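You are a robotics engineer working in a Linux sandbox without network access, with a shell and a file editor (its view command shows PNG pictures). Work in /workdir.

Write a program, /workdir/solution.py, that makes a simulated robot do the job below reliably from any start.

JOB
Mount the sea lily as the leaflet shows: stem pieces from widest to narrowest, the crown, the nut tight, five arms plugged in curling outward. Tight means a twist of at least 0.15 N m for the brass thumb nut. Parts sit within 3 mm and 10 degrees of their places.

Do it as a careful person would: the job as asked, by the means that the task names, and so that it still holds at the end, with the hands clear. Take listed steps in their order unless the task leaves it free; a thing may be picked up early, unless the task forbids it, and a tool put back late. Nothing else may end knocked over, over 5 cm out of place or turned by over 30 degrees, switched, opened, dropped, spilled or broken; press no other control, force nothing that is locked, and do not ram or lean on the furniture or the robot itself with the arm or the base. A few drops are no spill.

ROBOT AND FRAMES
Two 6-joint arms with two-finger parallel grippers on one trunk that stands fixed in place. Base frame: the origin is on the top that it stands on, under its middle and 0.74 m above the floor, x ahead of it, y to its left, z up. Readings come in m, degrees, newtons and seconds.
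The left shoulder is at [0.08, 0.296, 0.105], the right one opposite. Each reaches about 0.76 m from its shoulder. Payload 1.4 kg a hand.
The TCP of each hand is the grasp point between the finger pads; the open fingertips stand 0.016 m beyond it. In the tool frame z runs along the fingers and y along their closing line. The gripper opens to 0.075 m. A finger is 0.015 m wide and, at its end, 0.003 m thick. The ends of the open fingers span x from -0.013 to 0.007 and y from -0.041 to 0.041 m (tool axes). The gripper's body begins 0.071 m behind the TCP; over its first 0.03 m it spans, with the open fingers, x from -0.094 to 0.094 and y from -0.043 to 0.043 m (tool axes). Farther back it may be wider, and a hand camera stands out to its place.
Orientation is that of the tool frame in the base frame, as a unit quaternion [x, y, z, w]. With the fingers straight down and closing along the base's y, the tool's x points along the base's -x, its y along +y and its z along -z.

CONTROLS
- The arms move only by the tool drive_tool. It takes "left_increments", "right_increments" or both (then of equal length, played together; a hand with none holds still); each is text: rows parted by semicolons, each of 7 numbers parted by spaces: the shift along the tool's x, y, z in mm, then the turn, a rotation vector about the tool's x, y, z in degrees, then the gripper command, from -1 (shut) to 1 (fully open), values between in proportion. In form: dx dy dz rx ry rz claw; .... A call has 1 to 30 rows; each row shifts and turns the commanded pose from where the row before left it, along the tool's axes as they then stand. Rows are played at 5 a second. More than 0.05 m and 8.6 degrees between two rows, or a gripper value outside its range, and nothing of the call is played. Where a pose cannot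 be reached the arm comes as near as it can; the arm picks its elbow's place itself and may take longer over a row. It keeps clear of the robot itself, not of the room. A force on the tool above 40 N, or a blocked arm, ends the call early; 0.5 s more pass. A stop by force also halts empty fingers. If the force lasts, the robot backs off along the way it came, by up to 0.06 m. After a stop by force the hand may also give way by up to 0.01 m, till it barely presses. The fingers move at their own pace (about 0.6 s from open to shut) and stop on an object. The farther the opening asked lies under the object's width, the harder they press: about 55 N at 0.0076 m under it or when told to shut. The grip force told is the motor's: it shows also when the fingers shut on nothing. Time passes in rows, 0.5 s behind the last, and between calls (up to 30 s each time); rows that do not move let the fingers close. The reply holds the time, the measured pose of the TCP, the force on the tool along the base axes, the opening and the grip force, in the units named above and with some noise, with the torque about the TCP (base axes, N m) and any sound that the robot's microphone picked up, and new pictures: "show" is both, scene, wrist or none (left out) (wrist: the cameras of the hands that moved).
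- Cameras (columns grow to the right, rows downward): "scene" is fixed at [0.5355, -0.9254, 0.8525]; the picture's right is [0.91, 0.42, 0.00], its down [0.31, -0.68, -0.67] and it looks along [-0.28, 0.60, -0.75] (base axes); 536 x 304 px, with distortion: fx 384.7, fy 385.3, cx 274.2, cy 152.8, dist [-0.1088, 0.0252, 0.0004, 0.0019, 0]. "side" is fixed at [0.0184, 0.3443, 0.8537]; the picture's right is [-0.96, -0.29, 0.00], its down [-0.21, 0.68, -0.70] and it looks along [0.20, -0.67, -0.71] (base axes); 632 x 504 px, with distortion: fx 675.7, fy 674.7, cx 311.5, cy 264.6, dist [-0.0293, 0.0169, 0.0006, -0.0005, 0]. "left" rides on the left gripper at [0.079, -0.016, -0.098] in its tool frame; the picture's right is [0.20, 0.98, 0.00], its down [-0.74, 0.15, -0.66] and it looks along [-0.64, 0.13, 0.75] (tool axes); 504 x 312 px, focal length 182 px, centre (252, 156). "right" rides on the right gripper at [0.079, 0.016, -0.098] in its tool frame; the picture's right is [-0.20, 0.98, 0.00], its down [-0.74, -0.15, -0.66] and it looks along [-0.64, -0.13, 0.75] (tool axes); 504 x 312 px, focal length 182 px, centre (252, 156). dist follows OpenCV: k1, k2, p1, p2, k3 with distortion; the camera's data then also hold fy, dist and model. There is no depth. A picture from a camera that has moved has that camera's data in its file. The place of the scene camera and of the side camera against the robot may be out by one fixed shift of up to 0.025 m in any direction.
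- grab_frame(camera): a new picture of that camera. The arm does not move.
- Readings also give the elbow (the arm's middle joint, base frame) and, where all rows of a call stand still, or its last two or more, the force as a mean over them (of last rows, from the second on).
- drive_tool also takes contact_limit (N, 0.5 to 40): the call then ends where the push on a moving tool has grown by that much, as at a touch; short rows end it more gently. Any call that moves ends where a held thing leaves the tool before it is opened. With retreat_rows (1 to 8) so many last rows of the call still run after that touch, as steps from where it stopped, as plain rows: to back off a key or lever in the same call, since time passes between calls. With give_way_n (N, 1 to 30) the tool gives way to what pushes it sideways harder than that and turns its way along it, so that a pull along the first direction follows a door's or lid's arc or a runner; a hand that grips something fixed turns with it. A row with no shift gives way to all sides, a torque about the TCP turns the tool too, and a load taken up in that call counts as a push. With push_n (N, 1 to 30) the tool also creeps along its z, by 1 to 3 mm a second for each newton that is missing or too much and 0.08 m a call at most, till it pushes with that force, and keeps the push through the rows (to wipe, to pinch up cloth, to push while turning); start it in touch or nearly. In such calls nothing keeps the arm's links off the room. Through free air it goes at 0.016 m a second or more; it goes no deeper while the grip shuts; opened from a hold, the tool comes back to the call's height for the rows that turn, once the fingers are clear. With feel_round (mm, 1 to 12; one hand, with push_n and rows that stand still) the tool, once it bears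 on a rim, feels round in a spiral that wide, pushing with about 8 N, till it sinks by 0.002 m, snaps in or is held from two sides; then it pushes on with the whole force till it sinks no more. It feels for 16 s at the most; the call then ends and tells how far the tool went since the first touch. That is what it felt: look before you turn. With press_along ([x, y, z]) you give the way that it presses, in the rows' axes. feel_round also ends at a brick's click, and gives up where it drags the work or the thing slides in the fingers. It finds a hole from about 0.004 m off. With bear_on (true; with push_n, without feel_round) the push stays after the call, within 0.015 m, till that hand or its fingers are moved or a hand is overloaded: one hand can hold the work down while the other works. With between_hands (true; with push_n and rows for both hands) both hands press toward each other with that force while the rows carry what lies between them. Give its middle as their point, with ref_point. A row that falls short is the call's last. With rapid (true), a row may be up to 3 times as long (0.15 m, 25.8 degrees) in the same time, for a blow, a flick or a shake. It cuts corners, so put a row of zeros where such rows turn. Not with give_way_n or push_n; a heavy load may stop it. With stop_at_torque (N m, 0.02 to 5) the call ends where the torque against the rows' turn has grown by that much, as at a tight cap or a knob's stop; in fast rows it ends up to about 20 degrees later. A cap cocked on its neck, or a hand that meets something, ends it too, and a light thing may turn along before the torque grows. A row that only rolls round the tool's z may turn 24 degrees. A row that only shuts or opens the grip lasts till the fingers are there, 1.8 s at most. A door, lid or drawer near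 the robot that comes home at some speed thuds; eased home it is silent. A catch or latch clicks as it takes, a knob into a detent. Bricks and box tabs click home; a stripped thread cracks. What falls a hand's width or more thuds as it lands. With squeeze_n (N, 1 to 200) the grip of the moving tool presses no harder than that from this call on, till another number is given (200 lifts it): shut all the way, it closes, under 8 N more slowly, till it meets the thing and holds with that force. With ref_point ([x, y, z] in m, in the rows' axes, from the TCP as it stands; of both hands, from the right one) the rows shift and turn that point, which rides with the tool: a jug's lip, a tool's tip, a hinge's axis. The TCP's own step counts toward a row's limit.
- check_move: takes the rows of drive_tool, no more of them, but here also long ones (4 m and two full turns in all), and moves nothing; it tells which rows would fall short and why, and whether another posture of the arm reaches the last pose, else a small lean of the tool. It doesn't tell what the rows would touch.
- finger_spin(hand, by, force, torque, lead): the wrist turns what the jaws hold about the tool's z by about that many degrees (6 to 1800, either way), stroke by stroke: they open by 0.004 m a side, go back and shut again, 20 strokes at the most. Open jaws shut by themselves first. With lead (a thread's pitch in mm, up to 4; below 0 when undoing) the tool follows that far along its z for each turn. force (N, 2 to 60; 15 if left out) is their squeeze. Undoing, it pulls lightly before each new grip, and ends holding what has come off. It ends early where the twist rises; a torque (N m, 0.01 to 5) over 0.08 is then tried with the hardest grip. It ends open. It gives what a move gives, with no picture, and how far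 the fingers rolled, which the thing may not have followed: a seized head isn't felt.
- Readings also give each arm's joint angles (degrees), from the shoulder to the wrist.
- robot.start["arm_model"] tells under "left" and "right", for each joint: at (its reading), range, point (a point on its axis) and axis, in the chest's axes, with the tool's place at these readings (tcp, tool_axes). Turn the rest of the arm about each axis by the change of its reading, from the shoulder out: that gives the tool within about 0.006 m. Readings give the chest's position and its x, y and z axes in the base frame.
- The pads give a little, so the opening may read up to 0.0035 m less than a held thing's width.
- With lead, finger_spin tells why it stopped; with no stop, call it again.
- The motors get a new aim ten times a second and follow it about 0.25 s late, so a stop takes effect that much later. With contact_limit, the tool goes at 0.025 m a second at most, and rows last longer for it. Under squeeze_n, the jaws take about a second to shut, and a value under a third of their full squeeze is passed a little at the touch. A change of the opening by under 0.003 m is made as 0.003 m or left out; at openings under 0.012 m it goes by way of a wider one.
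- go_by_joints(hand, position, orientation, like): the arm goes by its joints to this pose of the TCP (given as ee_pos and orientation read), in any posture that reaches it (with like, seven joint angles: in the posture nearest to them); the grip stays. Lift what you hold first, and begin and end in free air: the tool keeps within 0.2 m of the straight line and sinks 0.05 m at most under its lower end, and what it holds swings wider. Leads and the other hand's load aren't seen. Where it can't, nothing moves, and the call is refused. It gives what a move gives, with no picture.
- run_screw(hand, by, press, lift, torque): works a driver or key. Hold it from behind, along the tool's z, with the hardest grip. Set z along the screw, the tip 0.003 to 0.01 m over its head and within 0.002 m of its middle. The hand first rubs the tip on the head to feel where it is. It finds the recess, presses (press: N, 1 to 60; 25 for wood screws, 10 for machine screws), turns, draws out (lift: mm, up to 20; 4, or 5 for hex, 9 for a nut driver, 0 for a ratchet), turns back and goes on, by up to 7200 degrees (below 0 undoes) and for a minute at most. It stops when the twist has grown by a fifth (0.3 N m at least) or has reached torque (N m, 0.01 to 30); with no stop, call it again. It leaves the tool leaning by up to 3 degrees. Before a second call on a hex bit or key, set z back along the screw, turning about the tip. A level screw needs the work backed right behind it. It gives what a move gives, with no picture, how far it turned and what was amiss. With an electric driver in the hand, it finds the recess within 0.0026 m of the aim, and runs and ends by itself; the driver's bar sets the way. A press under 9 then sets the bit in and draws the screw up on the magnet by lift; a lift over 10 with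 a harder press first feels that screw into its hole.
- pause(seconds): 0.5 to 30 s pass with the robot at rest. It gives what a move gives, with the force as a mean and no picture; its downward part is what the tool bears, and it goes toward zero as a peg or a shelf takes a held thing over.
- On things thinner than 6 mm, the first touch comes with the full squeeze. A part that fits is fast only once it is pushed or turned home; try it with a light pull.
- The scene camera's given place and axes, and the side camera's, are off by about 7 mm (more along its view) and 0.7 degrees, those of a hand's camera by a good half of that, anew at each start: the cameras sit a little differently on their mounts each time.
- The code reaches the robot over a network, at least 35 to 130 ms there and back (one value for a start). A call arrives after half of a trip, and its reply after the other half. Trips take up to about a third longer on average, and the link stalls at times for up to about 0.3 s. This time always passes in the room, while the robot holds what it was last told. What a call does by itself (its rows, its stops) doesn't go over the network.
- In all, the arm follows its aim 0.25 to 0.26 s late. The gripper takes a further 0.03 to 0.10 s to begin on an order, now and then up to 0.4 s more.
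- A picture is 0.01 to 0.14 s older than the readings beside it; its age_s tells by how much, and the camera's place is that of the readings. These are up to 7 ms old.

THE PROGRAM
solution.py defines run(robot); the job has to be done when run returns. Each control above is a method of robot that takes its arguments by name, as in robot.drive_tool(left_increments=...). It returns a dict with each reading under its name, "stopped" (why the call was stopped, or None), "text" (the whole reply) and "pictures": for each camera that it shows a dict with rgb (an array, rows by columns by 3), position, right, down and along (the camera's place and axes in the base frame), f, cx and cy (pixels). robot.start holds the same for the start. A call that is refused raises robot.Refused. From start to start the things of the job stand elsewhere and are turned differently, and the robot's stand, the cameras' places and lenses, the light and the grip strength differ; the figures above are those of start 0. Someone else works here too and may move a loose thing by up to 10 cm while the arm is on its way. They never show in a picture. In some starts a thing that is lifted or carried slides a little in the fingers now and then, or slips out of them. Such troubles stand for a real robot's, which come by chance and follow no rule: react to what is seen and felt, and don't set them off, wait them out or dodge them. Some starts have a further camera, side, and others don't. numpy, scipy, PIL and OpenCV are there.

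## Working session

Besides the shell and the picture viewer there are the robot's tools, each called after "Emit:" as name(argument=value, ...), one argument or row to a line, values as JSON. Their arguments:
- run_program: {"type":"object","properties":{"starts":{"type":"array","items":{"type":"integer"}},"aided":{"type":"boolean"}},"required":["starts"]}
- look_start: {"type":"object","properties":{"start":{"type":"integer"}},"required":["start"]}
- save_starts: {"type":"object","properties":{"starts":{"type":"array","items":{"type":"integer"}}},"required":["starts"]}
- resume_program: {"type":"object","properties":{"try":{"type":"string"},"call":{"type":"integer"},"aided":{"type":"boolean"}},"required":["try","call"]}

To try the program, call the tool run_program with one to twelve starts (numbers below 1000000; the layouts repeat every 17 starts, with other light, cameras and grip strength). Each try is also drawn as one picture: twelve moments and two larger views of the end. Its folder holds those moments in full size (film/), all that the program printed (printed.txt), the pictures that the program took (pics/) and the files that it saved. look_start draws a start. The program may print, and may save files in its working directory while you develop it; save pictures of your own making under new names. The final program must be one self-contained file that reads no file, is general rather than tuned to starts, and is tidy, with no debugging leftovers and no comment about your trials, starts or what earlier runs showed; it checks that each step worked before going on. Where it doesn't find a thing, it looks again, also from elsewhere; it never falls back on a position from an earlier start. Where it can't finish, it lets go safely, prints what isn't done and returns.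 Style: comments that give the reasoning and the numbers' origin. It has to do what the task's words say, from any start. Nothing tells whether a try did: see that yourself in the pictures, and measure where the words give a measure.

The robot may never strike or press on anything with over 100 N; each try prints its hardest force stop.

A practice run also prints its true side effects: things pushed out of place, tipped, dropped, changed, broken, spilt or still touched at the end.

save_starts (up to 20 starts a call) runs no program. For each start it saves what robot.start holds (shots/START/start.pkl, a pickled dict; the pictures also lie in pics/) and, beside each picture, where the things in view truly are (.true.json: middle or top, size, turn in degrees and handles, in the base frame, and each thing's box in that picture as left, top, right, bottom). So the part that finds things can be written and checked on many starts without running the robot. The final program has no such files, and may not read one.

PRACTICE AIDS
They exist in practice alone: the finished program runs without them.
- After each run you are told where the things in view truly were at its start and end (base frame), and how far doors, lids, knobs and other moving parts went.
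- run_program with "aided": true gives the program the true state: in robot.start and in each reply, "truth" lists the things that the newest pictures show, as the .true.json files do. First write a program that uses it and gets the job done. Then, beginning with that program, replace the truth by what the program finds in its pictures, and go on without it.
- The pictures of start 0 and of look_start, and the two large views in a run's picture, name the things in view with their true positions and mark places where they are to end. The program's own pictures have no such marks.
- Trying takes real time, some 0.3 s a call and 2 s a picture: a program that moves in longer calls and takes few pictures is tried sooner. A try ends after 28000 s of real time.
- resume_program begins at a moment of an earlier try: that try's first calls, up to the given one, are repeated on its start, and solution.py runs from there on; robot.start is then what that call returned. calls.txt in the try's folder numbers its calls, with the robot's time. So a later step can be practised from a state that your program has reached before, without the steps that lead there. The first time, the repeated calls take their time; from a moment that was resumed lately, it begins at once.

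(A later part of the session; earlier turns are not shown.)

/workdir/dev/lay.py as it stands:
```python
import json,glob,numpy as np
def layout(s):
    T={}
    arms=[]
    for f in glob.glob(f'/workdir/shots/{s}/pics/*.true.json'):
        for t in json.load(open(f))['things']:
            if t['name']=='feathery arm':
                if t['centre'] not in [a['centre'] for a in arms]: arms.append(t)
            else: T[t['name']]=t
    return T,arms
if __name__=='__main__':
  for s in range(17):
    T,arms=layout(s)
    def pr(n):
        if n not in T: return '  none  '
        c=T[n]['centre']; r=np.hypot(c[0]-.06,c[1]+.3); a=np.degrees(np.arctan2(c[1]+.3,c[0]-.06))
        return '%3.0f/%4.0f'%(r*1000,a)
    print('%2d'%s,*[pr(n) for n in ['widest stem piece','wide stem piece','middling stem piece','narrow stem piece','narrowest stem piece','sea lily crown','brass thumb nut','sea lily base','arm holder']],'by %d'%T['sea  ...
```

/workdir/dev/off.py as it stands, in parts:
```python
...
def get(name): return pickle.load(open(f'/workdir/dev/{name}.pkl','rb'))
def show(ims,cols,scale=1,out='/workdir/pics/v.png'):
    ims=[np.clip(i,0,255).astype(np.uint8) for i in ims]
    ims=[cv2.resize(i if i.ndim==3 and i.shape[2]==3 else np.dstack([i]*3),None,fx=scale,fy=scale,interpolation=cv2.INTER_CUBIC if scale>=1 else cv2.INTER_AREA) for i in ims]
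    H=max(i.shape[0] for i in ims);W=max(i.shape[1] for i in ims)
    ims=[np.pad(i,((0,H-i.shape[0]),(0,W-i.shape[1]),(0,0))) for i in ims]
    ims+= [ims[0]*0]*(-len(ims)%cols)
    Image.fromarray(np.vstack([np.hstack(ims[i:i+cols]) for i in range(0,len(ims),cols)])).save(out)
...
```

```bash
cd /workdir && cat src/d_shapes.py src/e_hand.py
```

```text
# Outlines about the rod and about the holder's middle, their heights, and their tints beside the table's.
Shape = namedtuple('Shape', 'name corners tint')
SLAB = Shape('base', np.array([(-90, 12.4, 26), (-60, -62.4, 26), (55, -62.3, 26), (87.7, -25.2, 26),
                               (80, 39.7, 26), (30, 67.7, 26), (-49.9, 60.1, 26)]) / 1000, (-0.31, -0.05))
HOLDER = Shape('arm holder', np.array([(-90, -30, 20), (90, -30, 20), (90, 30, 20), (-90, 30, 20)]) / 1000,
               (-0.12, 0.30))
TABLE_TINT = (0.32, 0.06)


def tint(rgb):
    """Red over green and green over blue, as logarithms: shade does not change them."""
    return -np.diff(np.log(np.maximum(rgb, 0) + 4), axis=-1)


def likeness(tints, to):
    return np.exp(-((tints - to) ** 2).sum(-1) / (2 * 0.1 ** 2))


def flat_pose(x):
    return frame([x[0], x[1], 0], rot(UP * x[2]))


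def search_shape(views, shape, middle, half):
    """Rough place of a flat outline: its own tint inside and the table's round it."""
    step = 0.004
    grid = level_grid(middle, half + 0.1, step, shape.corners[0, 2])
    votes, count = np.zeros((2, *grid.shape[:2]), np.float32), np.zeros(grid.shape[:2], np.float32)
    for view in views:
        valid = view.sees(grid) & (norm(grid - view.eye) < 3.5 * view.eye[2])
        tints, table = tint(view.colours(grid)), np.array(TABLE_TINT)
        for _ in range(2):
            weight = likeness(tints, table) * valid + 1e-9
            table = (tints * weight[..., None]).sum((0, 1)) / weight.sum()
        votes += valid * np.array([likeness(tints, table + shape.tint), likeness(tints, table)])
        count += valid
    evidence = (votes[0] - votes[1]) / np.maximum(count, 1)
    best = (-1, None)
    for yaw in np.radians(np.arange(0, 360, 5)):
        inside = np.zeros((59, 59), np.uint8)
        outline = place(flat_pose([0, 0, yaw]), shape.corners)[:, 1::-1] / step + 29
        cv2.fillPoly(inside, [np.round(outline * 16).astype(np.int32)], 1, shift=4)
        round_it = cv2.dilate(inside, np.ones((7, 7), np.uint8)) - inside
        score = cv2.filter2D(evidence, -1, inside / inside.sum() - round_it / round_it.sum())[25:-25, 25:-25]
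        if score.max() > best[0]:
            at = grid[25:-25, 25:-25][np.unravel_index(score.argmax(), score.shape)]
            best = (score.max(), np.array([at[0], at[1], yaw]))
    return best


def fit_shape(views, shape, x, reaches=(4, 2, 1.5)):
    """Exact place (x, y, yaw) of an outline from its edges, or None where too few of them show."""
    points, directions = polygon(shape.corners, 14)
    shown = [(view, view.sees(place(flat_pose(x), points))) for view in views]
    shown = [(view, part) for view, part in shown if part.sum() > 0.25 * len(points)]
    if not shown:
        return None

    def edges(x):
        pose = flat_pose(x)
        return [(view, view.rgb, place(pose, points[part]), directions[part] @ pose[:3, :3].T, 0)
                for view, part in shown]

    x, error, good = fit_edges(edges, x, [0.01, 0.01, 0.1], reaches)
    return x if good.mean() > 0.45 and error[:2].max() < 0.0005 else None


def find_shape(views, shape, middle, half):
    score, x = search_shape(views, shape, middle, half)
    return fit_shape(views, shape, x) if score > 0.6 else None


def easel_blocks(spots):
    """The leaflet's easel as stacked obstacles, from the spots on its printed face.

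    The face is 0.42 m wide and 0.265 m high, and rises at 60 degrees.
    """
    spots = spots[(spots[:, 2] > 0.008) & (spots[:, 2] < 0.28) & (norm(spots - [0.55, -0.1, 0.1]) < 0.45)]
    best = (0, None, None)
    for yaw in range(-20, 110) if len(spots) else ():
        feet = spots @ heading(yaw) - spots[:, 2] / np.tan(np.radians(60))
        close = np.abs(feet[:, None] - feet) < 0.004
        best = max(best, (close.sum(1).max(), yaw, close[close.sum(1).argmax()]), key=lambda b: b[0])
    count, yaw, on_face = best
    if count < 15:
        return np.zeros((0, 8))
    spots, back, along = spots[on_face], heading(yaw), heading(yaw + 90)
    foot = np.median(spots @ back - spots[:, 2] / np.tan(np.radians(60)))
    low, high = np.percentile(spots @ along, [1, 99])
    half = max(0.21, 0.42 - (high - low) / 2 - 0.012)  # the part that wasn't seen may lie at either end
    fronts = foot + np.arange(12) * 0.022 / np.tan(np.radians(60))
    return np.vstack([block(back * (front + foot + 0.2) / 2 + along * (low + high) / 2, 0.022 * (k + 1),
                            half=((foot + 0.2 - front) / 2, half), yaw=np.radians(yaw))
                      for k, front in enumerate(fronts)])


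# ---------------------------------------------------------------- moving

def block(middle, top, radius=0.0, half=(0, 0), yaw=0.0, foot=-1.0):
    """An upright obstacle: a box with half sides `half`, grown by `radius`."""
    return np.array([[middle[0], middle[1], yaw, *half, radius, foot, top]])


def balls_as_blocks(balls):
    return np.vstack([block(b, b[2] + b[3], b[3], foot=b[2] - b[3]) for b in balls])


@lru_cache(None)
def hand_balls(opening):
    """The gripper as balls (x, y, z, radius) in the tool frame."""
    balls = [(0.079, 0.015, -0.098, 0.024), (0.04, 0.01, -0.115, 0.018)]  # the camera and its stalk
    for z in (0.012, 0.006, 0, -0.008, -0.018, -0.03, -0.044, -0.06):
        # Each finger is a wedge: it thickens toward the body, and its back slopes at 45 degrees.
        radius = np.interp(-z, [-0.013, 0.008, 0.017, 0.044], [0.0016, 0.0033, 0.0047, 0.0105])
        front, back = 0.006 - radius, z - 0.018 + radius
        for x in np.linspace(front, min(front, back), 2 + int(abs(front - back) / (2.5 * radius))):
            balls += [(x, side * (opening / 2 + radius), z, radius) for side in (1, -1)]
    balls += [(x, y, -0.086, 0.015) for x in np.linspace(-0.08, -0.006, 5) for y in np.linspace(-0.03, 0.03, 4)]
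    return np.array(balls)


def clearance(balls, blocks):
    """The least distance from any ball to any block or to the table."""
    dx, dy = balls[:, None, 0] - blocks[:, 0], balls[:, None, 1] - blocks[:, 1]
    cos, sin = np.cos(blocks[:, 2]), np.sin(blocks[:, 2])
    level = np.hypot(np.maximum(np.abs(dx * cos + dy * sin) - blocks[:, 3], 0),
                     np.maximum(np.abs(dy * cos - dx * sin) - blocks[:, 4], 0)) - blocks[:, 5]
    upright = np.maximum(balls[:, None, 2] - blocks[:, 7], blocks[:, 6] - balls[:, None, 2])
    apart = np.hypot(np.maximum(level, 0), np.maximum(upright, 0)) + np.minimum(np.maximum(level, upright), 0)
    return (np.minimum(apart.min(1), balls[:, 2]) - balls[:, 3]).min()


class Hand:
    """The right hand, driven in true coordinates."""

    def __init__(self, robot):
        self.robot, self.model = robot, Model(robot.start)
        self.arm = self.model.arm
        self.q, self.side = self.model.joints(robot.start), np.zeros(6)
        self.opening = robot.start['right_width']  # the opening last asked for
        self.load = np.zeros((0, 4))  # what it holds, as balls in the tool frame
        self.note(robot.start)

    def note(self, reply):
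        q = self.model.joints(reply)
        self.side = self.side_at(q)
        self.q, self.reply, self.width = q, reply, reply['right_width']
        self.force = np.array(reply.get('right_mean force', reply['right_ft_force']))
        self.halted = bool(reply.get('stopped')) or 'out of reach' in reply['text']
        self.view = View(self.model, reply, self.side) if 'right' in reply.get('pictures', {}) else None

    def side_at(self, q):
        return np.clip(self.side + (q - self.q) / np.radians(0.12), -1, 1)

    @property
    def pose(self):
        return self.model.tool(self.q, self.side)

    def joints_for(self, pose, near=None, room=1.5):
        """Readings for a true pose that keep `room` degrees off the joints' limits, or None."""
        q = self.model.readings_for(pose, 0, near)
        return q if self.arm.room(q) >= room else None

    def rows(self, poses):
        """Rows that lead through poses as the motors read them.

        They start from the reading, not from the last command, so whatever the arm trails by
        is carried along and made up for.
        """
        last, rows = self.arm.chain(self.q)[0], []
        for pose in poses:
            step = inverse(last) @ pose
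            rows.append([*step[:3, 3] * 1000, *np.degrees(rotvec(step[:3, :3]))])
            last = pose
        return rows

    def text(self, rows):
        claw = np.clip(self.opening / 0.0375 - 1, -1, 1)
        return ';'.join(' '.join(f'{value:.4f}' for value in [*row, claw][:7]) for row in rows)

    def play(self, rows, look=False, **options):
        """Plays rows; False if they were cut short."""
        rows = list(rows) + [[0] * 6] * (2 if look else 0)  # a picture lags, so the hand rests first
        for first in range(0, len(rows), 30):
            if look and first + 30 >= len(rows):
                options['show'] = 'wrist'
            self.note(self.robot.drive_tool(right_increments=self.text(rows[first:first + 30]), **options))
            if self.halted:
                return False
        return True

    def line_rows(self, pose, step=0.02):
        q = self.model.readings_for(pose, self.side, self.q)
        if q is not None:
            q = self.model.readings_for(pose, self.side_at(q), q)
        if q is None:
            raise Trouble('a pose is out of reach')
        start = self.arm.chain(self.q)[0]
        way = gap(start, self.arm.chain(q)[0])
        count = int(max(norm(way[:3]) / step, np.degrees(norm(way[3:])) / 6)) + 1
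        return self.rows(stepped(start, way * k / count) for k in range(1, count + 1))

    def line(self, pose, step=0.02, **options):
        return self.play(self.line_rows(pose, step), **options)

    def settle(self, pose, within=0.0008, tries=4, look=False):
        """Friction leaves the arm a millimetre or two off; a few nudges take that out."""
        for _ in range(tries):
            off = gap(self.pose, pose)
            if norm(off[:3]) < within and np.degrees(norm(off[3:])) < 1:
                break
            self.line(stepped(self.pose, off * (0.75 if norm(off[:3]) < 0.003 else 1)))
        return self.look() if look else None

    def look(self):
        self.play([], look=True)
        return self.view

    def grip(self, opening, **options):
        self.opening = opening
        self.play([[0] * 6] * 3, **options)

    def balls(self, q, opening=None, load=None):
        """Hand, load, wrist and forearm as balls in the room."""
        pose, _, at = self.arm.chain(q + self.model.errors(q, 0, self.model.x))
        opening = max(self.opening, self.width) if opening is None else opening
        local = np.vstack([hand_balls(round(opening, 3)), self.load if load is None else load])
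        knuckle = place(pose, [-0.044, 0, -0.125])
        links = [np.linspace(a, b, n) for a, b, n in ((knuckle, at[4], 3), (at[4], at[3], 3), (at[3], at[2], 7))]
        middles = place(self.model.stand(self.model.x), np.vstack([place(pose, local[:, :3]), *links]))
        return np.c_[middles, np.r_[local[:, 3], [0.036] * 13]]

    def between(self, a, b, step):
        """Joint angles from a to b, so close that the hand moves by about `step` between them."""
        tools = [self.arm.chain(q)[0] for q in np.linspace(a, b, 9)]
        ways = np.array([gap(p, n) for p, n in zip(tools, tools[1:])])
        count = int(8 * max(norm(ways[:, :3]).max(), 0.25 * norm(ways[:, 3:]).max()) / step) + 1
        return np.linspace(a, b, count + 1)[1:]

    def route(self, goal, blocks, margin=0.015):
        """Joint angles to pass on a short clear way to the goal, or None."""
        nodes = [self.q, goal]
        for q in (self.q, goal):
            pose = self.model.tool(q)
            turn = bearing(pose[:3, 3] - self.arm.foot)
            stops = [shifted(pose, UP * up - pose[:3, 2] * back)
                     for up, back in ((0.04, 0), (0.09, 0), (0.14, 0), (0, 0.06), (0.02, 0.12))]
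            stops += [frame(self.arm.foot + out * heading(turn) + z * UP, facing(turn, lean))
                      for out, z, lean in ((0.18, 0.13, 5), (0.17, 0.23, 25), (0.26, 0.32, 42), (0.4, 0.25, 35))]
            nodes += [n for n in map(self.joints_for, stops) if n is not None]
        nodes = np.array(nodes)
        free = [clearance(self.balls(q), blocks) for q in nodes]
        need = [min(margin, room - 0.3 * abs(room) - 0.0005) if k < 2 else margin for k, room in enumerate(free)]
        cost = norm((nodes[:, None] - nodes) * [1.3, 1, 1, 0.7, 0.7, 0.3]) + 0.15
        blocked = np.less(free, need)
        cost[blocked], cost[:, blocked] = 0, 0
        checked = set()
        while True:
            came = shortest_path(cost, indices=0, return_predecessors=True)[1]
            if came[1] < 0:
                return None
            way = [1]
            while way[0] != 0:
                way.insert(0, came[way[0]])
            for a, b in zip(way, way[1:]):
                if (a, b) not in checked:
                    path = self.between(nodes[a], nodes[b], 0.008)
                    # Near a tight start or goal, the room asked for grows with the distance from it.
                    out = 0.002 * np.arange(1, len(path) + 1)
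                    wanted = np.minimum(margin, np.minimum(need[a] + out - out[0], need[b] + out[-1] - out))
                    if any(clearance(self.balls(q), blocks) < w for q, w in zip(path, wanted)):
                        cost[a, b] = 0
                        break
                    checked.add((a, b))
            else:
                return nodes[way]

    def travel(self, pose, blocks, look=False):
        """Goes to a pose through free air."""
        for _ in range(3):
            goal = self.joints_for(pose)
            way = None if goal is None else self.route(goal, blocks)
            if way is None:
                raise Trouble('found no clear way for the arm')
            path = []
            for a, b in zip(way, way[1:]):
                steps = self.between(a, b, 0.028)
                path += [(2 * a + steps[0]) / 3, *steps[:-1], (2 * b + np.vstack([a, steps])[-2]) / 3, b]
            if self.play(self.rows(self.arm.chain(q)[0] for q in path), look=look):
                return self.view
            if self.reply['stopped']:
                raise Trouble('the arm was stopped on its way')
        raise Trouble('the arm did not get to its goal')

    def allowed(self, poses):
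        """Whether the robot would let the hand go through these poses without meeting itself."""
        joints = [self.q]
        for pose in poses:
            q = self.joints_for(pose)
            if q is None:
                return False
            joints += list(self.between(joints[-1], q, 0.15))
        rows = self.rows(self.arm.chain(q)[0] for q in joints[1:])
        return 'fall short' not in self.robot.check_move(right_increments=self.text(rows))['text']
```

```bash
cd /workdir && cat src/f_job.py dev/x1.py dev/harness.py dev/off.py dev/mk.sh
```

```text
# ---------------------------------------------------------------- the job

ROD_TOP, HOLDFAST_TOP = 0.176, 0.036
PARTS = {'widest stem piece': ('stem', 0.0178), 'wide stem piece': ('stem', 0.0155),
         'middling stem piece': ('stem', 0.01325), 'narrow stem piece': ('stem', 0.0109),
         'narrowest stem piece': ('stem', 0.00885), 'crown': ('crown', 0.0292), 'nut': ('nut', 0.0113)}
# Hand poses to look from: distance and bearing from the arm's foot, height, turn of the camera from that
# bearing, lean. They pass over or short of the rod and exercise every joint.
SURVEY = [(0.27, -60, 0.15, 45, 0), (0.25, -60, 0.15, 100, 0), (0.2, -55, 0.2, 45, 20), (0.16, -35, 0.15, 0, -4),
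          (0.15, 0, 0.15, 0, -4), (0.15, 35, 0.15, 0, -4), (0.17, 65, 0.16, 0, 0), (0.23, 65, 0.15, -100, 0),
          (0.22, 55, 0.21, -50, 28), (0.25, 30, 0.22, -35, 30), (0.24, 5, 0.25, 0, 32), (0.27, -15, 0.22, 35, 27),
          (0.3, -35, 0.195, 20, 15), (0.37, -35, 0.2, 35, 30), (0.38, -15, 0.22, -15, 27)]


def name_of(disc):
    names = [name for name, (kind, _) in PARTS.items() if kind == disc.kind]
    name = min(names, key=lambda n: abs(PARTS[n][1] - disc.radius))
    return name if abs(PARTS[name][1] - disc.radius) < 0.0015 else None


class Job:
    def __init__(self, robot):
        self.hand = Hand(robot)
        self.foot = self.hand.arm.foot
        self.loose = {}  # name: middle of the top face, for the parts that stand on the table
        self.mounted = []
        self.base = self.holder = None
        self.easel = np.zeros((0, 8))
        self.views = []

    # ---- the scene

    def polar(self, out, turn, z, twist, lean):
        return frame(self.foot + out * heading(turn) + z * UP, facing(turn + twist, lean))

    @property
    def rod(self):
        return np.r_[self.base[:2], 0]

    def blocks(self, but=()):
        """Everything that the arm has to keep clear of."""
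        blocks = [block(self.foot, 0.16, 0.045), block([0, 0], 1.0, 0.045), self.easel]
        blocks += [block(top, top[2], PARTS[name][1]) for name, top in self.loose.items() if name not in but]
        if self.base is not None:
            blocks += [block(self.rod, 0.027, 0.03, (0.06, 0.038), self.base[2]), block(self.rod, HOLDFAST_TOP, 0.03)]
            if 'rod' not in but:
                z = HOLDFAST_TOP
                for name in self.mounted:
                    kind, radius = PARTS[name]
                    blocks.append(block(self.rod, z + TOPS[kind], radius, foot=z))
                    z += TOPS[kind]
                blocks.append(block(self.rod, ROD_TOP, 0.003))
        if self.holder is not None and 'holder' not in but:
            blocks.append(block(self.holder, 0.021, 0, (0.09, 0.03), self.holder[2]))
            blocks.append(block(self.holder, 0.107, 0, (0.075, 0.042), self.holder[2]))
        return np.vstack(blocks)

    def take_in(self, views):
        """Notes the loose parts that these pictures show."""
        discs = [d for view in views for d in find_discs(view)]
        crowns = [d for d in discs if d.kind == 'crown']
        # A socket of the crown, or the holdfast round the rod, can pass for a stem piece.
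        discs = [d for d in discs if d.kind == 'crown' or not any(norm((d.top - c.top)[:2]) < 0.036 for c in crowns)]
        discs = [d for d in discs if self.base is None or norm((d.top - self.rod)[:2]) > 0.06]
        found = {}
        for group in sorted(group_discs(discs, 0.005), key=len):
            name = name_of(group[0]._replace(radius=np.median([d.radius for d in group[:3]])))
            if name and name not in self.mounted:
                found[name] = group[0].top
        self.loose.update(found)
        return found

    def survey(self):
        hand = self.hand
        for stop in SURVEY:
            self.views.append(hand.travel(self.polar(*stop), self.blocks(), look=True))
        calibrate(hand.model, self.views)
        for _ in range(2):
            spots, misfit = calibrate(hand.model, self.views, level_marks(self.views), rounds=8)
        self.easel = easel_blocks(spots)
        self.base = find_shape(self.views, SLAB, [0.38, -0.3], 0.2)
        self.holder = find_shape(self.views, HOLDER, [0.52, -0.45], 0.24)
        self.take_in(self.views)

    # ---- round parts

    def lean_for_rod(self, z):
        """The least lean with which the wrist can hold the TCP at height z over the rod."""
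        turn = bearing(self.rod - self.foot)
        for lean in range(8, 41, 2):
            if self.hand.joints_for(frame(self.rod + z * UP, facing(turn, lean)), room=3) is not None:
                return lean
        raise Trouble('the rod is out of reach')

    def choose_grasp(self, name, choices):
        """The first of (twist, lean) that is within reach and clear, as (hover, grasp), or None."""
        hand, top = self.hand, self.loose[name]
        kind, radius = PARTS[name]
        turn, out = bearing(top - self.foot), norm((top - self.foot)[:2])
        for twist, lean in choices:
            # The fingertips reach 16 mm past the TCP and stay 2.5 mm over the table.
            grasp = frame([*top[:2], max(0.0185, top[2] - 0.003)], facing(turn + twist, lean))
            hover = shifted(grasp, 0.035 * UP + heading(turn) * np.clip(0.125 - out, 0, 0.03))
            joints = [hand.joints_for(pose, room=3) for pose in (hover, grasp)]
            if any(q is None for q in joints):
                continue
            others = self.blocks(but=[name])[1:]
            opening = min(0.075, 2 * radius + 0.018)
            if min(clearance(hand.balls(q, opening) + [0, 0, 0.005, 0], others) for q in joints) < 0.005:
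                continue
            if out > 0.21 or hand.allowed([self.polar(0.22, turn, 0.12, np.clip(twist, -90, 90), 0), hover, grasp]):
                return hover, grasp
        return None

    def pick(self, name, choices):
        hand = self.hand
        kind, radius = PARTS[name]
        for _ in range(5):
            poses = self.choose_grasp(name, choices)
            if poses is None:
                return None
            hover, grasp = poses
            before = self.loose[name]
            hand.opening = 0.075
            view = hand.travel(hover, self.blocks(), look=True)
            if name not in self.take_in([view]):
                raise Trouble(f'lost sight of the {name}')
            if norm(self.loose[name] - before) > 0.004:
                continue
            grasp = shifted(grasp, self.loose[name] - before)
            hand.opening = min(0.075, 2 * radius + 0.018)
            hand.line(shifted(grasp, 0.004 * UP))
            hand.settle(grasp, 0.001)
            hand.grip(0, look=True)
            top = hole_middle(hand.view, self.loose[name])
            held = place(inverse(hand.pose), top)
            say('grip', name, hand.width, hand.reply['right_grasp_force'], 'held', held * 1000)
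            del self.loose[name]
            hand.load = np.array([[*place(inverse(hand.pose), top - UP * TOPS[kind] / 2), radius]])
            hand.line(hover)
            return held
        raise Trouble(f'the {name} does not stay in place')

def run(robot):
    job=Job(robot);hand=job.hand
    job.survey();say('base',job.base,'holder',job.holder,list(job.loose),len(job.easel))
    name='wide stem piece'
    lean=job.lean_for_rod(0.206);say('lean',lean)
    held=job.pick(name,[(t,lean) for t in (0,-20,20,-40,40,-60,60,-80,80)])
    R=facing(bearing(job.rod-job.foot),lean)
    def at(z,off=0): return frame(job.rod+off+UP*(z+0.02)-R@held,R)
    v=hand.travel(at(ROD_TOP+0.008),job.blocks(),look=True)
    b=fit_shape([v],SLAB,job.base);say('base',None if b is None else (b-job.base)*1000)
    top=place(hand.pose,held);say('held',(hole_middle(v,top)-top)*1000)
    def st(): return (place(hand.pose,held)-job.rod-UP*(0.02+ROD_TOP))*1000
    down=list(R.T@-UP)
    for off in ((0,0),(1,0),(-1,0),(0,1),(0,-1),(2,0),(-2,0),(0,2),(0,-2)):
        o=np.r_[off,0]/1000
        hand.settle(at(ROD_TOP+0.003,o),0.0006,5);a=st();f=hand.force
        hand.line(shifted(hand.pose,-UP*0.011),step=0.003)
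        say('plain',off,a,'->',st(),'dF',hand.force-f)
        hand.line(at(ROD_TOP+0.006,o),step=0.005)
    for off in ((2,0),(0,-2),(-3,2)):
        o=np.r_[off,0]/1000
        hand.settle(at(ROD_TOP+0.002,o),0.0006,5);a=st();f=hand.force
        hand.play([[0]*6]*5,push_n=8,feel_round=5,press_along=down)
        say('feel',off,a,'->',st(),'dF',hand.force-f)
        v=hand.look();top=place(hand.pose,held);say('held',(hole_middle(v,top)-top)*1000)
        hand.line(shifted(hand.pose,UP*(0.008-st()[2]/1000)),step=0.008)
        hand.settle(at(ROD_TOP+0.006,o))
    hand.settle(at(ROD_TOP+0.002))
    hand.play([[0]*6]*5,push_n=8,feel_round=5,press_along=down);say('last',st())
    hand.line(frame([*hand.pose[:2,3],0.108],R),step=0.01);say(st(),hand.force)
    hand.grip(0.06,look=True)
    hand.line(shifted(hand.pose,UP*0.09),look=True)

import pickle as _pk, traceback as _tb
np.set_printoptions(precision=2,suppress=True,linewidth=220)
class _Log:
    def __init__(s,robot): s.r=robot;s.start=robot.start;s.Refused=robot.Refused;s.log=[('start',{},dict(robot.start))];s.t=0
    def __getattr__(s,n):
        f=getattr(s.r,n)
        def g(**k):
            r=f(**k);s.log.append((n,k,dict(r)));s.t=r.get('time',s.t)
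            ex=[l for l in r['text'].split('\n') if not l.startswith(('left_','right_','time','chest','right joints allow','left joints allow','every row'))]
            if ex and n!='check_move': say('   >>',n,{a:b for a,b in k.items() if 'incre' not in a},*[e[:230] for e in ex])
            return r
        return g
_L=None
def say(*a):
    print('[%d %.0f]'%(len(_L.log)-1,_L.t),*[('%.4g'%x if isinstance(x,float) else x) for x in a])
_run=run
def run(robot):
    global _L
    _L=_Log(robot)
    try: _run(_L)
    except Exception: print(_tb.format_exc()[-1500:])
    finally:
        if 'REPLAY' not in globals(): _pk.dump(_L.log,open('log.pkl','wb'))
import os,glob,pickle,time,sys
os.environ['OMP_NUM_THREADS']='1';os.environ['OPENBLAS_NUM_THREADS']='1'
for f in sorted(glob.glob('/workdir/src/[a-y]_*.py')): exec(compile(open(f).read(),f,'exec'))
from PIL import Image
np.set_printoptions(precision=2,suppress=True,linewidth=190)
SET=[0,1,2,4,5,6,7,9,10,12,14,16]
def load(run):
    L=pickle.load(open(f'/workdir/runs/{run}/log.pkl','rb'))
    st=L[0]['reply'];model=Model(st);V=[];q=model.joints(st);side=np.zeros(6)
    for l in L[1:]:
        r=l['reply']
        if 'right_joint angles' not in r: continue
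        q2=model.joints(r);side=np.clip(side+(q2-q)/np.radians(0.11),-1,1);q=q2
        if 'right' in r.get('pictures',{}):
            v=View(model,r,side);v.tag=l['tag'];v.truth=r.get('truth');V.append(v)
    return model,V,st
def dump(name,*o):
    pickle.dump(o,open(f'/workdir/dev/{name}.pkl','wb'))
def get(name): return pickle.load(open(f'/workdir/dev/{name}.pkl','rb'))
def show(ims,cols,scale=1,out='/workdir/pics/v.png'):
    ims=[np.clip(i,0,255).astype(np.uint8) for i in ims]
    ims=[cv2.resize(i if i.ndim==3 and i.shape[2]==3 else np.dstack([i]*3),None,fx=scale,fy=scale,interpolation=cv2.INTER_CUBIC if scale>=1 else cv2.INTER_AREA) for i in ims]
    H=max(i.shape[0] for i in ims);W=max(i.shape[1] for i in ims)
    ims=[np.pad(i,((0,H-i.shape[0]),(0,W-i.shape[1]),(0,0))) for i in ims]
    ims+= [ims[0]*0]*(-len(ims)%cols)
    Image.fromarray(np.vstack([np.hstack(ims[i:i+cols]) for i in range(0,len(ims),cols)])).save(out)
def truths(V):
    T={}
    for v in V[::-1]:
        for t in v.truth or []: T[t['name']]=t
    return T
def gauge(V):
    """rigid map truth frame -> my frame, from the discs"""
    T=truths(V);A=[];B=[]
    for g in group_discs([d for v in V[:15] for d in find_discs(v)],0.012):
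        if len(g)<2: continue
        t=min(T.values(),key=lambda t:norm(np.array(t['centre'][:2])-g[0].top[:2]))
        A.append(t['centre'][:2]);B.append(np.mean([d.top[:2] for d in g[:3]],0))
    A=np.array(A);B=np.array(B);a=A-A.mean(0);b=B-B.mean(0)
    ang=np.degrees(np.arctan2((a[:,0]*b[:,1]-a[:,1]*b[:,0]).sum(),(a*b).sum()));R=yawed(ang)
    return frame(np.r_[B.mean(0),0]-R@np.r_[A.mean(0),0],R),ang
#!/bin/bash
cd /workdir; cat src/[a-y]_*.py $1 dev/harness.py > solution.py; python3 -c "import ast;ast.parse(open('solution.py').read())"
```

View /workdir/start0/pics/000_side.png

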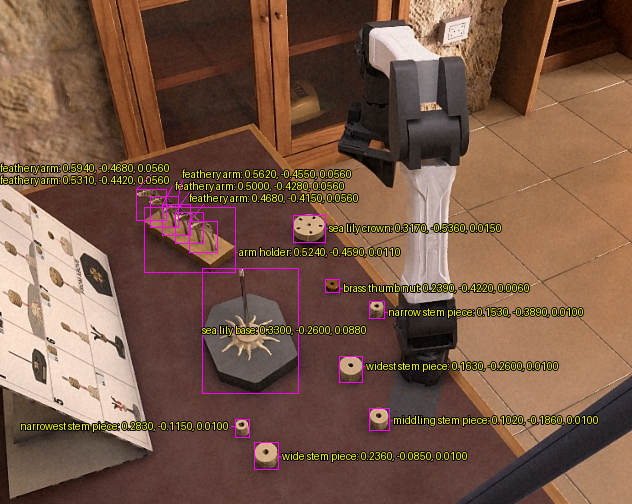

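View /workdir/start0/pics/000_scene.png

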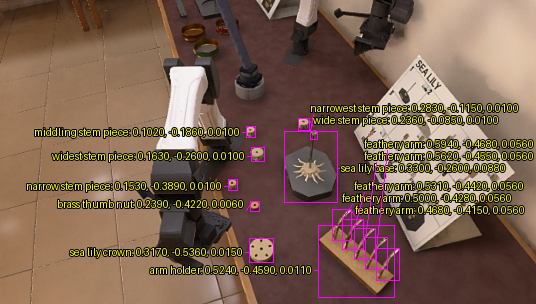

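```bash
cd /workdir && ls; ls runs dev; python3 dev/lay.py | head -40; cat shots/0/pics/*side.true.json 2>/dev/null | head -c 3500
```

```text
dev
pics
runs
shots
solution.py
src
start0
tools_dump.py
dev:
V0.pkl
V3.pkl
V5.pkl
V9.pkl
ba.py
c0.pkl
c1.pkl
c10.pkl
c12.pkl
c14.pkl
c16.pkl
c2.pkl
c4.pkl
c5.pkl
c6.pkl
c7.pkl
c9.pkl
d0.pkl
d1.pkl
d10.pkl
d12.pkl
d14.pkl
d16.pkl
d2.pkl
d4.pkl
d5.pkl
d6.pkl
d7.pkl
d9.pkl
e1.py
e2.py
e3.py
e4.py
e5.py
e6.py
edge.py
g0.pkl
g1.pkl
g10.pkl
g12.pkl
g14.pkl
g16.pkl
g2.pkl
g4.pkl
g5.pkl
g6.pkl
g7.pkl
g9.pkl
harness.py
kin.py
lay.py
lib0.py
lib1.py
mk.sh
mont.py
o1
o2
off.py
shapes.pkl
t1.py
t2.py
t3.py
t4.py
t5.py
t6.py
t7.py
u1.py
u2.py
u3.py
u4.py
u5.py
u6.py
u7.py
u8.py
u9.py
x1.py
x2.py

runs:
002_start3
003_start3
004_start3
005_start0
005_start3
005_start5
005_start9
006_start3
007_start10
008_start0
008_start1
008_start10
008_start12
008_start14
008_start16
008_start2
008_start4
008_start5
008_start6
008_start7
008_start9
009_start3
009_start7
009_start9
010_start3
010_start7
 0|110/  21|278/  51|121/  70|129/ -44|290/  40|349/ -43|217/ -34|273/   8|490/ -19|by -54|curl|67.0|5|side
 1|200/  22|259/  54|143/  57|195/  51|313/  30|377/ -38|273/ -27|298/  -1|482/ -21|by -45|curl|53.0|5|side
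 2|174/ -21| 94/  29|124/  73|131/ -42|255/  44|384/ -38|262/ -36|301/   0|451/ -23|by -53|curl|47.0|5|side
 3|147/  19|301/  47|182/  71|152/  -8|239/  40|342/ -35|209/ -16|308/   3|521/ -19|by -60|curl|54.0|5|side
 4| 98/  14|266/  51|176/  85|195/ -23|181/  50|328/ -43|183/ -43|283/  11|472/ -19|by -32|curl|15.0|5|side
 5|112/ -25|294/  22|187/  50|267/ -39|156/   7|468/ -30|328/ -41|327/ -10|  none  |by -72|curl|75.0|5|side
 6|104/  18|232/  36|214/  70|113/ -30|239/  50|307/ -37|216/ -34|282/   9|467/ -22|by -44|curl|22.0|5|side
 7|133/  24|327/  42|217/  72|106/ -33|201/  46|407/ -31|296/ -26|309/   8|480/ -16|by -62|curl|70.0|5|side
 8|109/  13|238/  66|129/  47|158/ -13|215/  51|354/ -25|243/ -40|262/  10|494/ -15|by -37|curl|58.0|5|side
 9|103/  43|214/  53|138/  66|139/ -28|102/ -11|250/ -45|361/ -25|264/   5|520/ -19|by -8|curl|55.0|5|side
10| 83/  27|245/  44|269/  71|210/ -31|164/  42|368/ -31|276/ -21|284/  10|525/ -14|by -64|curl|17.0|5|side
11|158/ -37|272/  37|124/  45|224/ -26|254/  47|372/ -38|299/ -29|317/   6|464/ -20|by -25|curl|23.0|5|side
12|167/ -23|339/  46|123/  68|105/   6|204/  47|416/ -29|246/ -32|309/   4|532/ -17|by -78|curl|34.0|5|side
13|126/  23|246/  63|188/  78|227/ -41|201/  29|402/ -34|233/ -27|269/   5|483/ -17|by -42|curl|73.0|5|side
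14|237/ -45|269/  12|216/  49|150/ -24|267/ -20|412/ -34|295/ -32|363/  -7|556/ -18|by -31|curl|77.0|5|side
15|141/  13|157/  66|223/  56|205/ -40|218/  33|437/ -38|291/ -38|305/  -2|551/ -23|by -40|curl|9.0|5|side
16| 94/ -39|216/  66|188/  22|159/ -48|219/  33|377/ -34|212/ -21|278/  -2|472/ -22|by -39|curl|42.0|5|side
{"time_s": 0.0, "things": [{"name": "sea lily base", "centre": [0.33, -0.26, 0.088], "size": [0.176, 0.13, 0.176], "yaw": -54.0, "tilt": 0, "foot_top_z": [0.0, 0.176], "box": [202, 268, 298, 393]}, {"name": "widest stem piece", "centre": [0.163, -0.26, 0.01], "size": [0.036, 0.034, 0.02], "yaw": -56.0, "tilt": 0, "foot_top_z": [0.0, 0.02], "box": [339, 356, 362, 382]}, {"name": "wide stem piece", "centre": [0.236, -0.085, 0.01], "size": [0.031, 0.03, 0.02], "yaw": -50.0, "tilt": 0, "foot_top_z": [0.0, 0.02], "box": [254, 442, 278, 469]}, {"name": "middling stem piece", "centre": [0.102, -0.186, 0.01], "size": [0.027, 0.025, 0.02], "yaw": -78.0, "tilt": 0, "foot_top_z": [0.0, 0.02], "box": [369, 408, 389, 430]}, {"name": "narrow stem piece", "centre": [0.153, -0.389, 0.01], "size": [0.022, 0.021, 0.02], "yaw": -59.0, "tilt": 0, "foot_top_z": [0.0, 0.02], "box": [369, 301, 384, 318]}, {"name": "narrowest stem piece", "centre": [0.283, -0.115, 0.01], "size": [0.018, 0.017, 0.02], "yaw": -17.0, "tilt": 0, "foot_top_z": [0.0, 0.02], "box": [235, 419, 249, 437]}, {"name": "sea lily crown", "centre": [0.317, -0.536, 0.015], "size": [0.058, 0.058, 0.03], "yaw": -9.0, "tilt": 0, "foot_top_z": [0.0, 0.03], "box": [293, 215, 325, 242]}, {"name": "feathery arm", "centre": [0.468, -0.415, 0.056], "size": [0.044, 0.009, 0.096], "yaw": 67.0, "tilt": 2, "foot_top_z": [0.008, 0.105], "box": [189, 221, 217, 252]}, {"name": "feathery arm", "centre": [0.5, -0.428, 0.056], "size":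 [0.044, 0.009, 0.096], "yaw": 67.0, "tilt": 2, "foot_top_z": [0.008, 0.105], "box": [175, 212, 203, 243]}, {"name": "feathery arm", "centre": [0.531, -0.442, 0.056], "size": [0.044, 0.009, 0.096], "yaw": 67.0, "tilt": 2, "foot_top_z": [0.008, 0.105], "box": [162, 204, 190, 235]}, {"name": "feathery arm", "centre": [0.562, -0.455, 0.056], "size": [0.044, 0.009, 0.096], "yaw": 67.0, "tilt": 2, "foot_top_z": [0.008, 0.105], "box": [150, 196, 178, 227]}, {"name": "feathery arm", "centre": [0.594, -0.468, 0.056], "size": [0.044, 0.009, 0.096], "yaw": 67.0, "tilt": 2, "foot_top_z": [0.008, 0.105], "box": [136, 189, 166, 220]}, {"name": "brass thumb nut", "centre": [0.239, -0.422, 0.006], "size": [0.024, 0.024, 0.012], "yaw": -122.0, "tilt": 0, "foot_top_z": [0.0, 0.012], "box": [325, 279, 339, 292]}, {"name": "arm holder", "centre": [0.524, -0.459, 0.011], "size": [0.18, 0.06, 0.021], "yaw": -23.0, "tilt": 0, "foot_top_z": [0.0, 0.021], "box": [144, 207, 235, 272]}]}
```

```bash
cd /workdir && cat > dev/v1.py <<'E'
exec(open('/workdir/dev/off.py').read())
model,V,spots=get('d0')
print([v.tag for v in V])
ims=[v.rgb for v in V if v.tag[0] in 'hu'][:6]
show(ims,2,1.5)
E
python3 dev/v1.py
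```

```text
['c', 'c', 'c', 'c', 'c', 'c', 'c', 'c', 'c', 'c', 'c', 'c', 'c', 'c', 'c', 'h', 'h', 'r', 'r', 'u', 'p', 'p']
```

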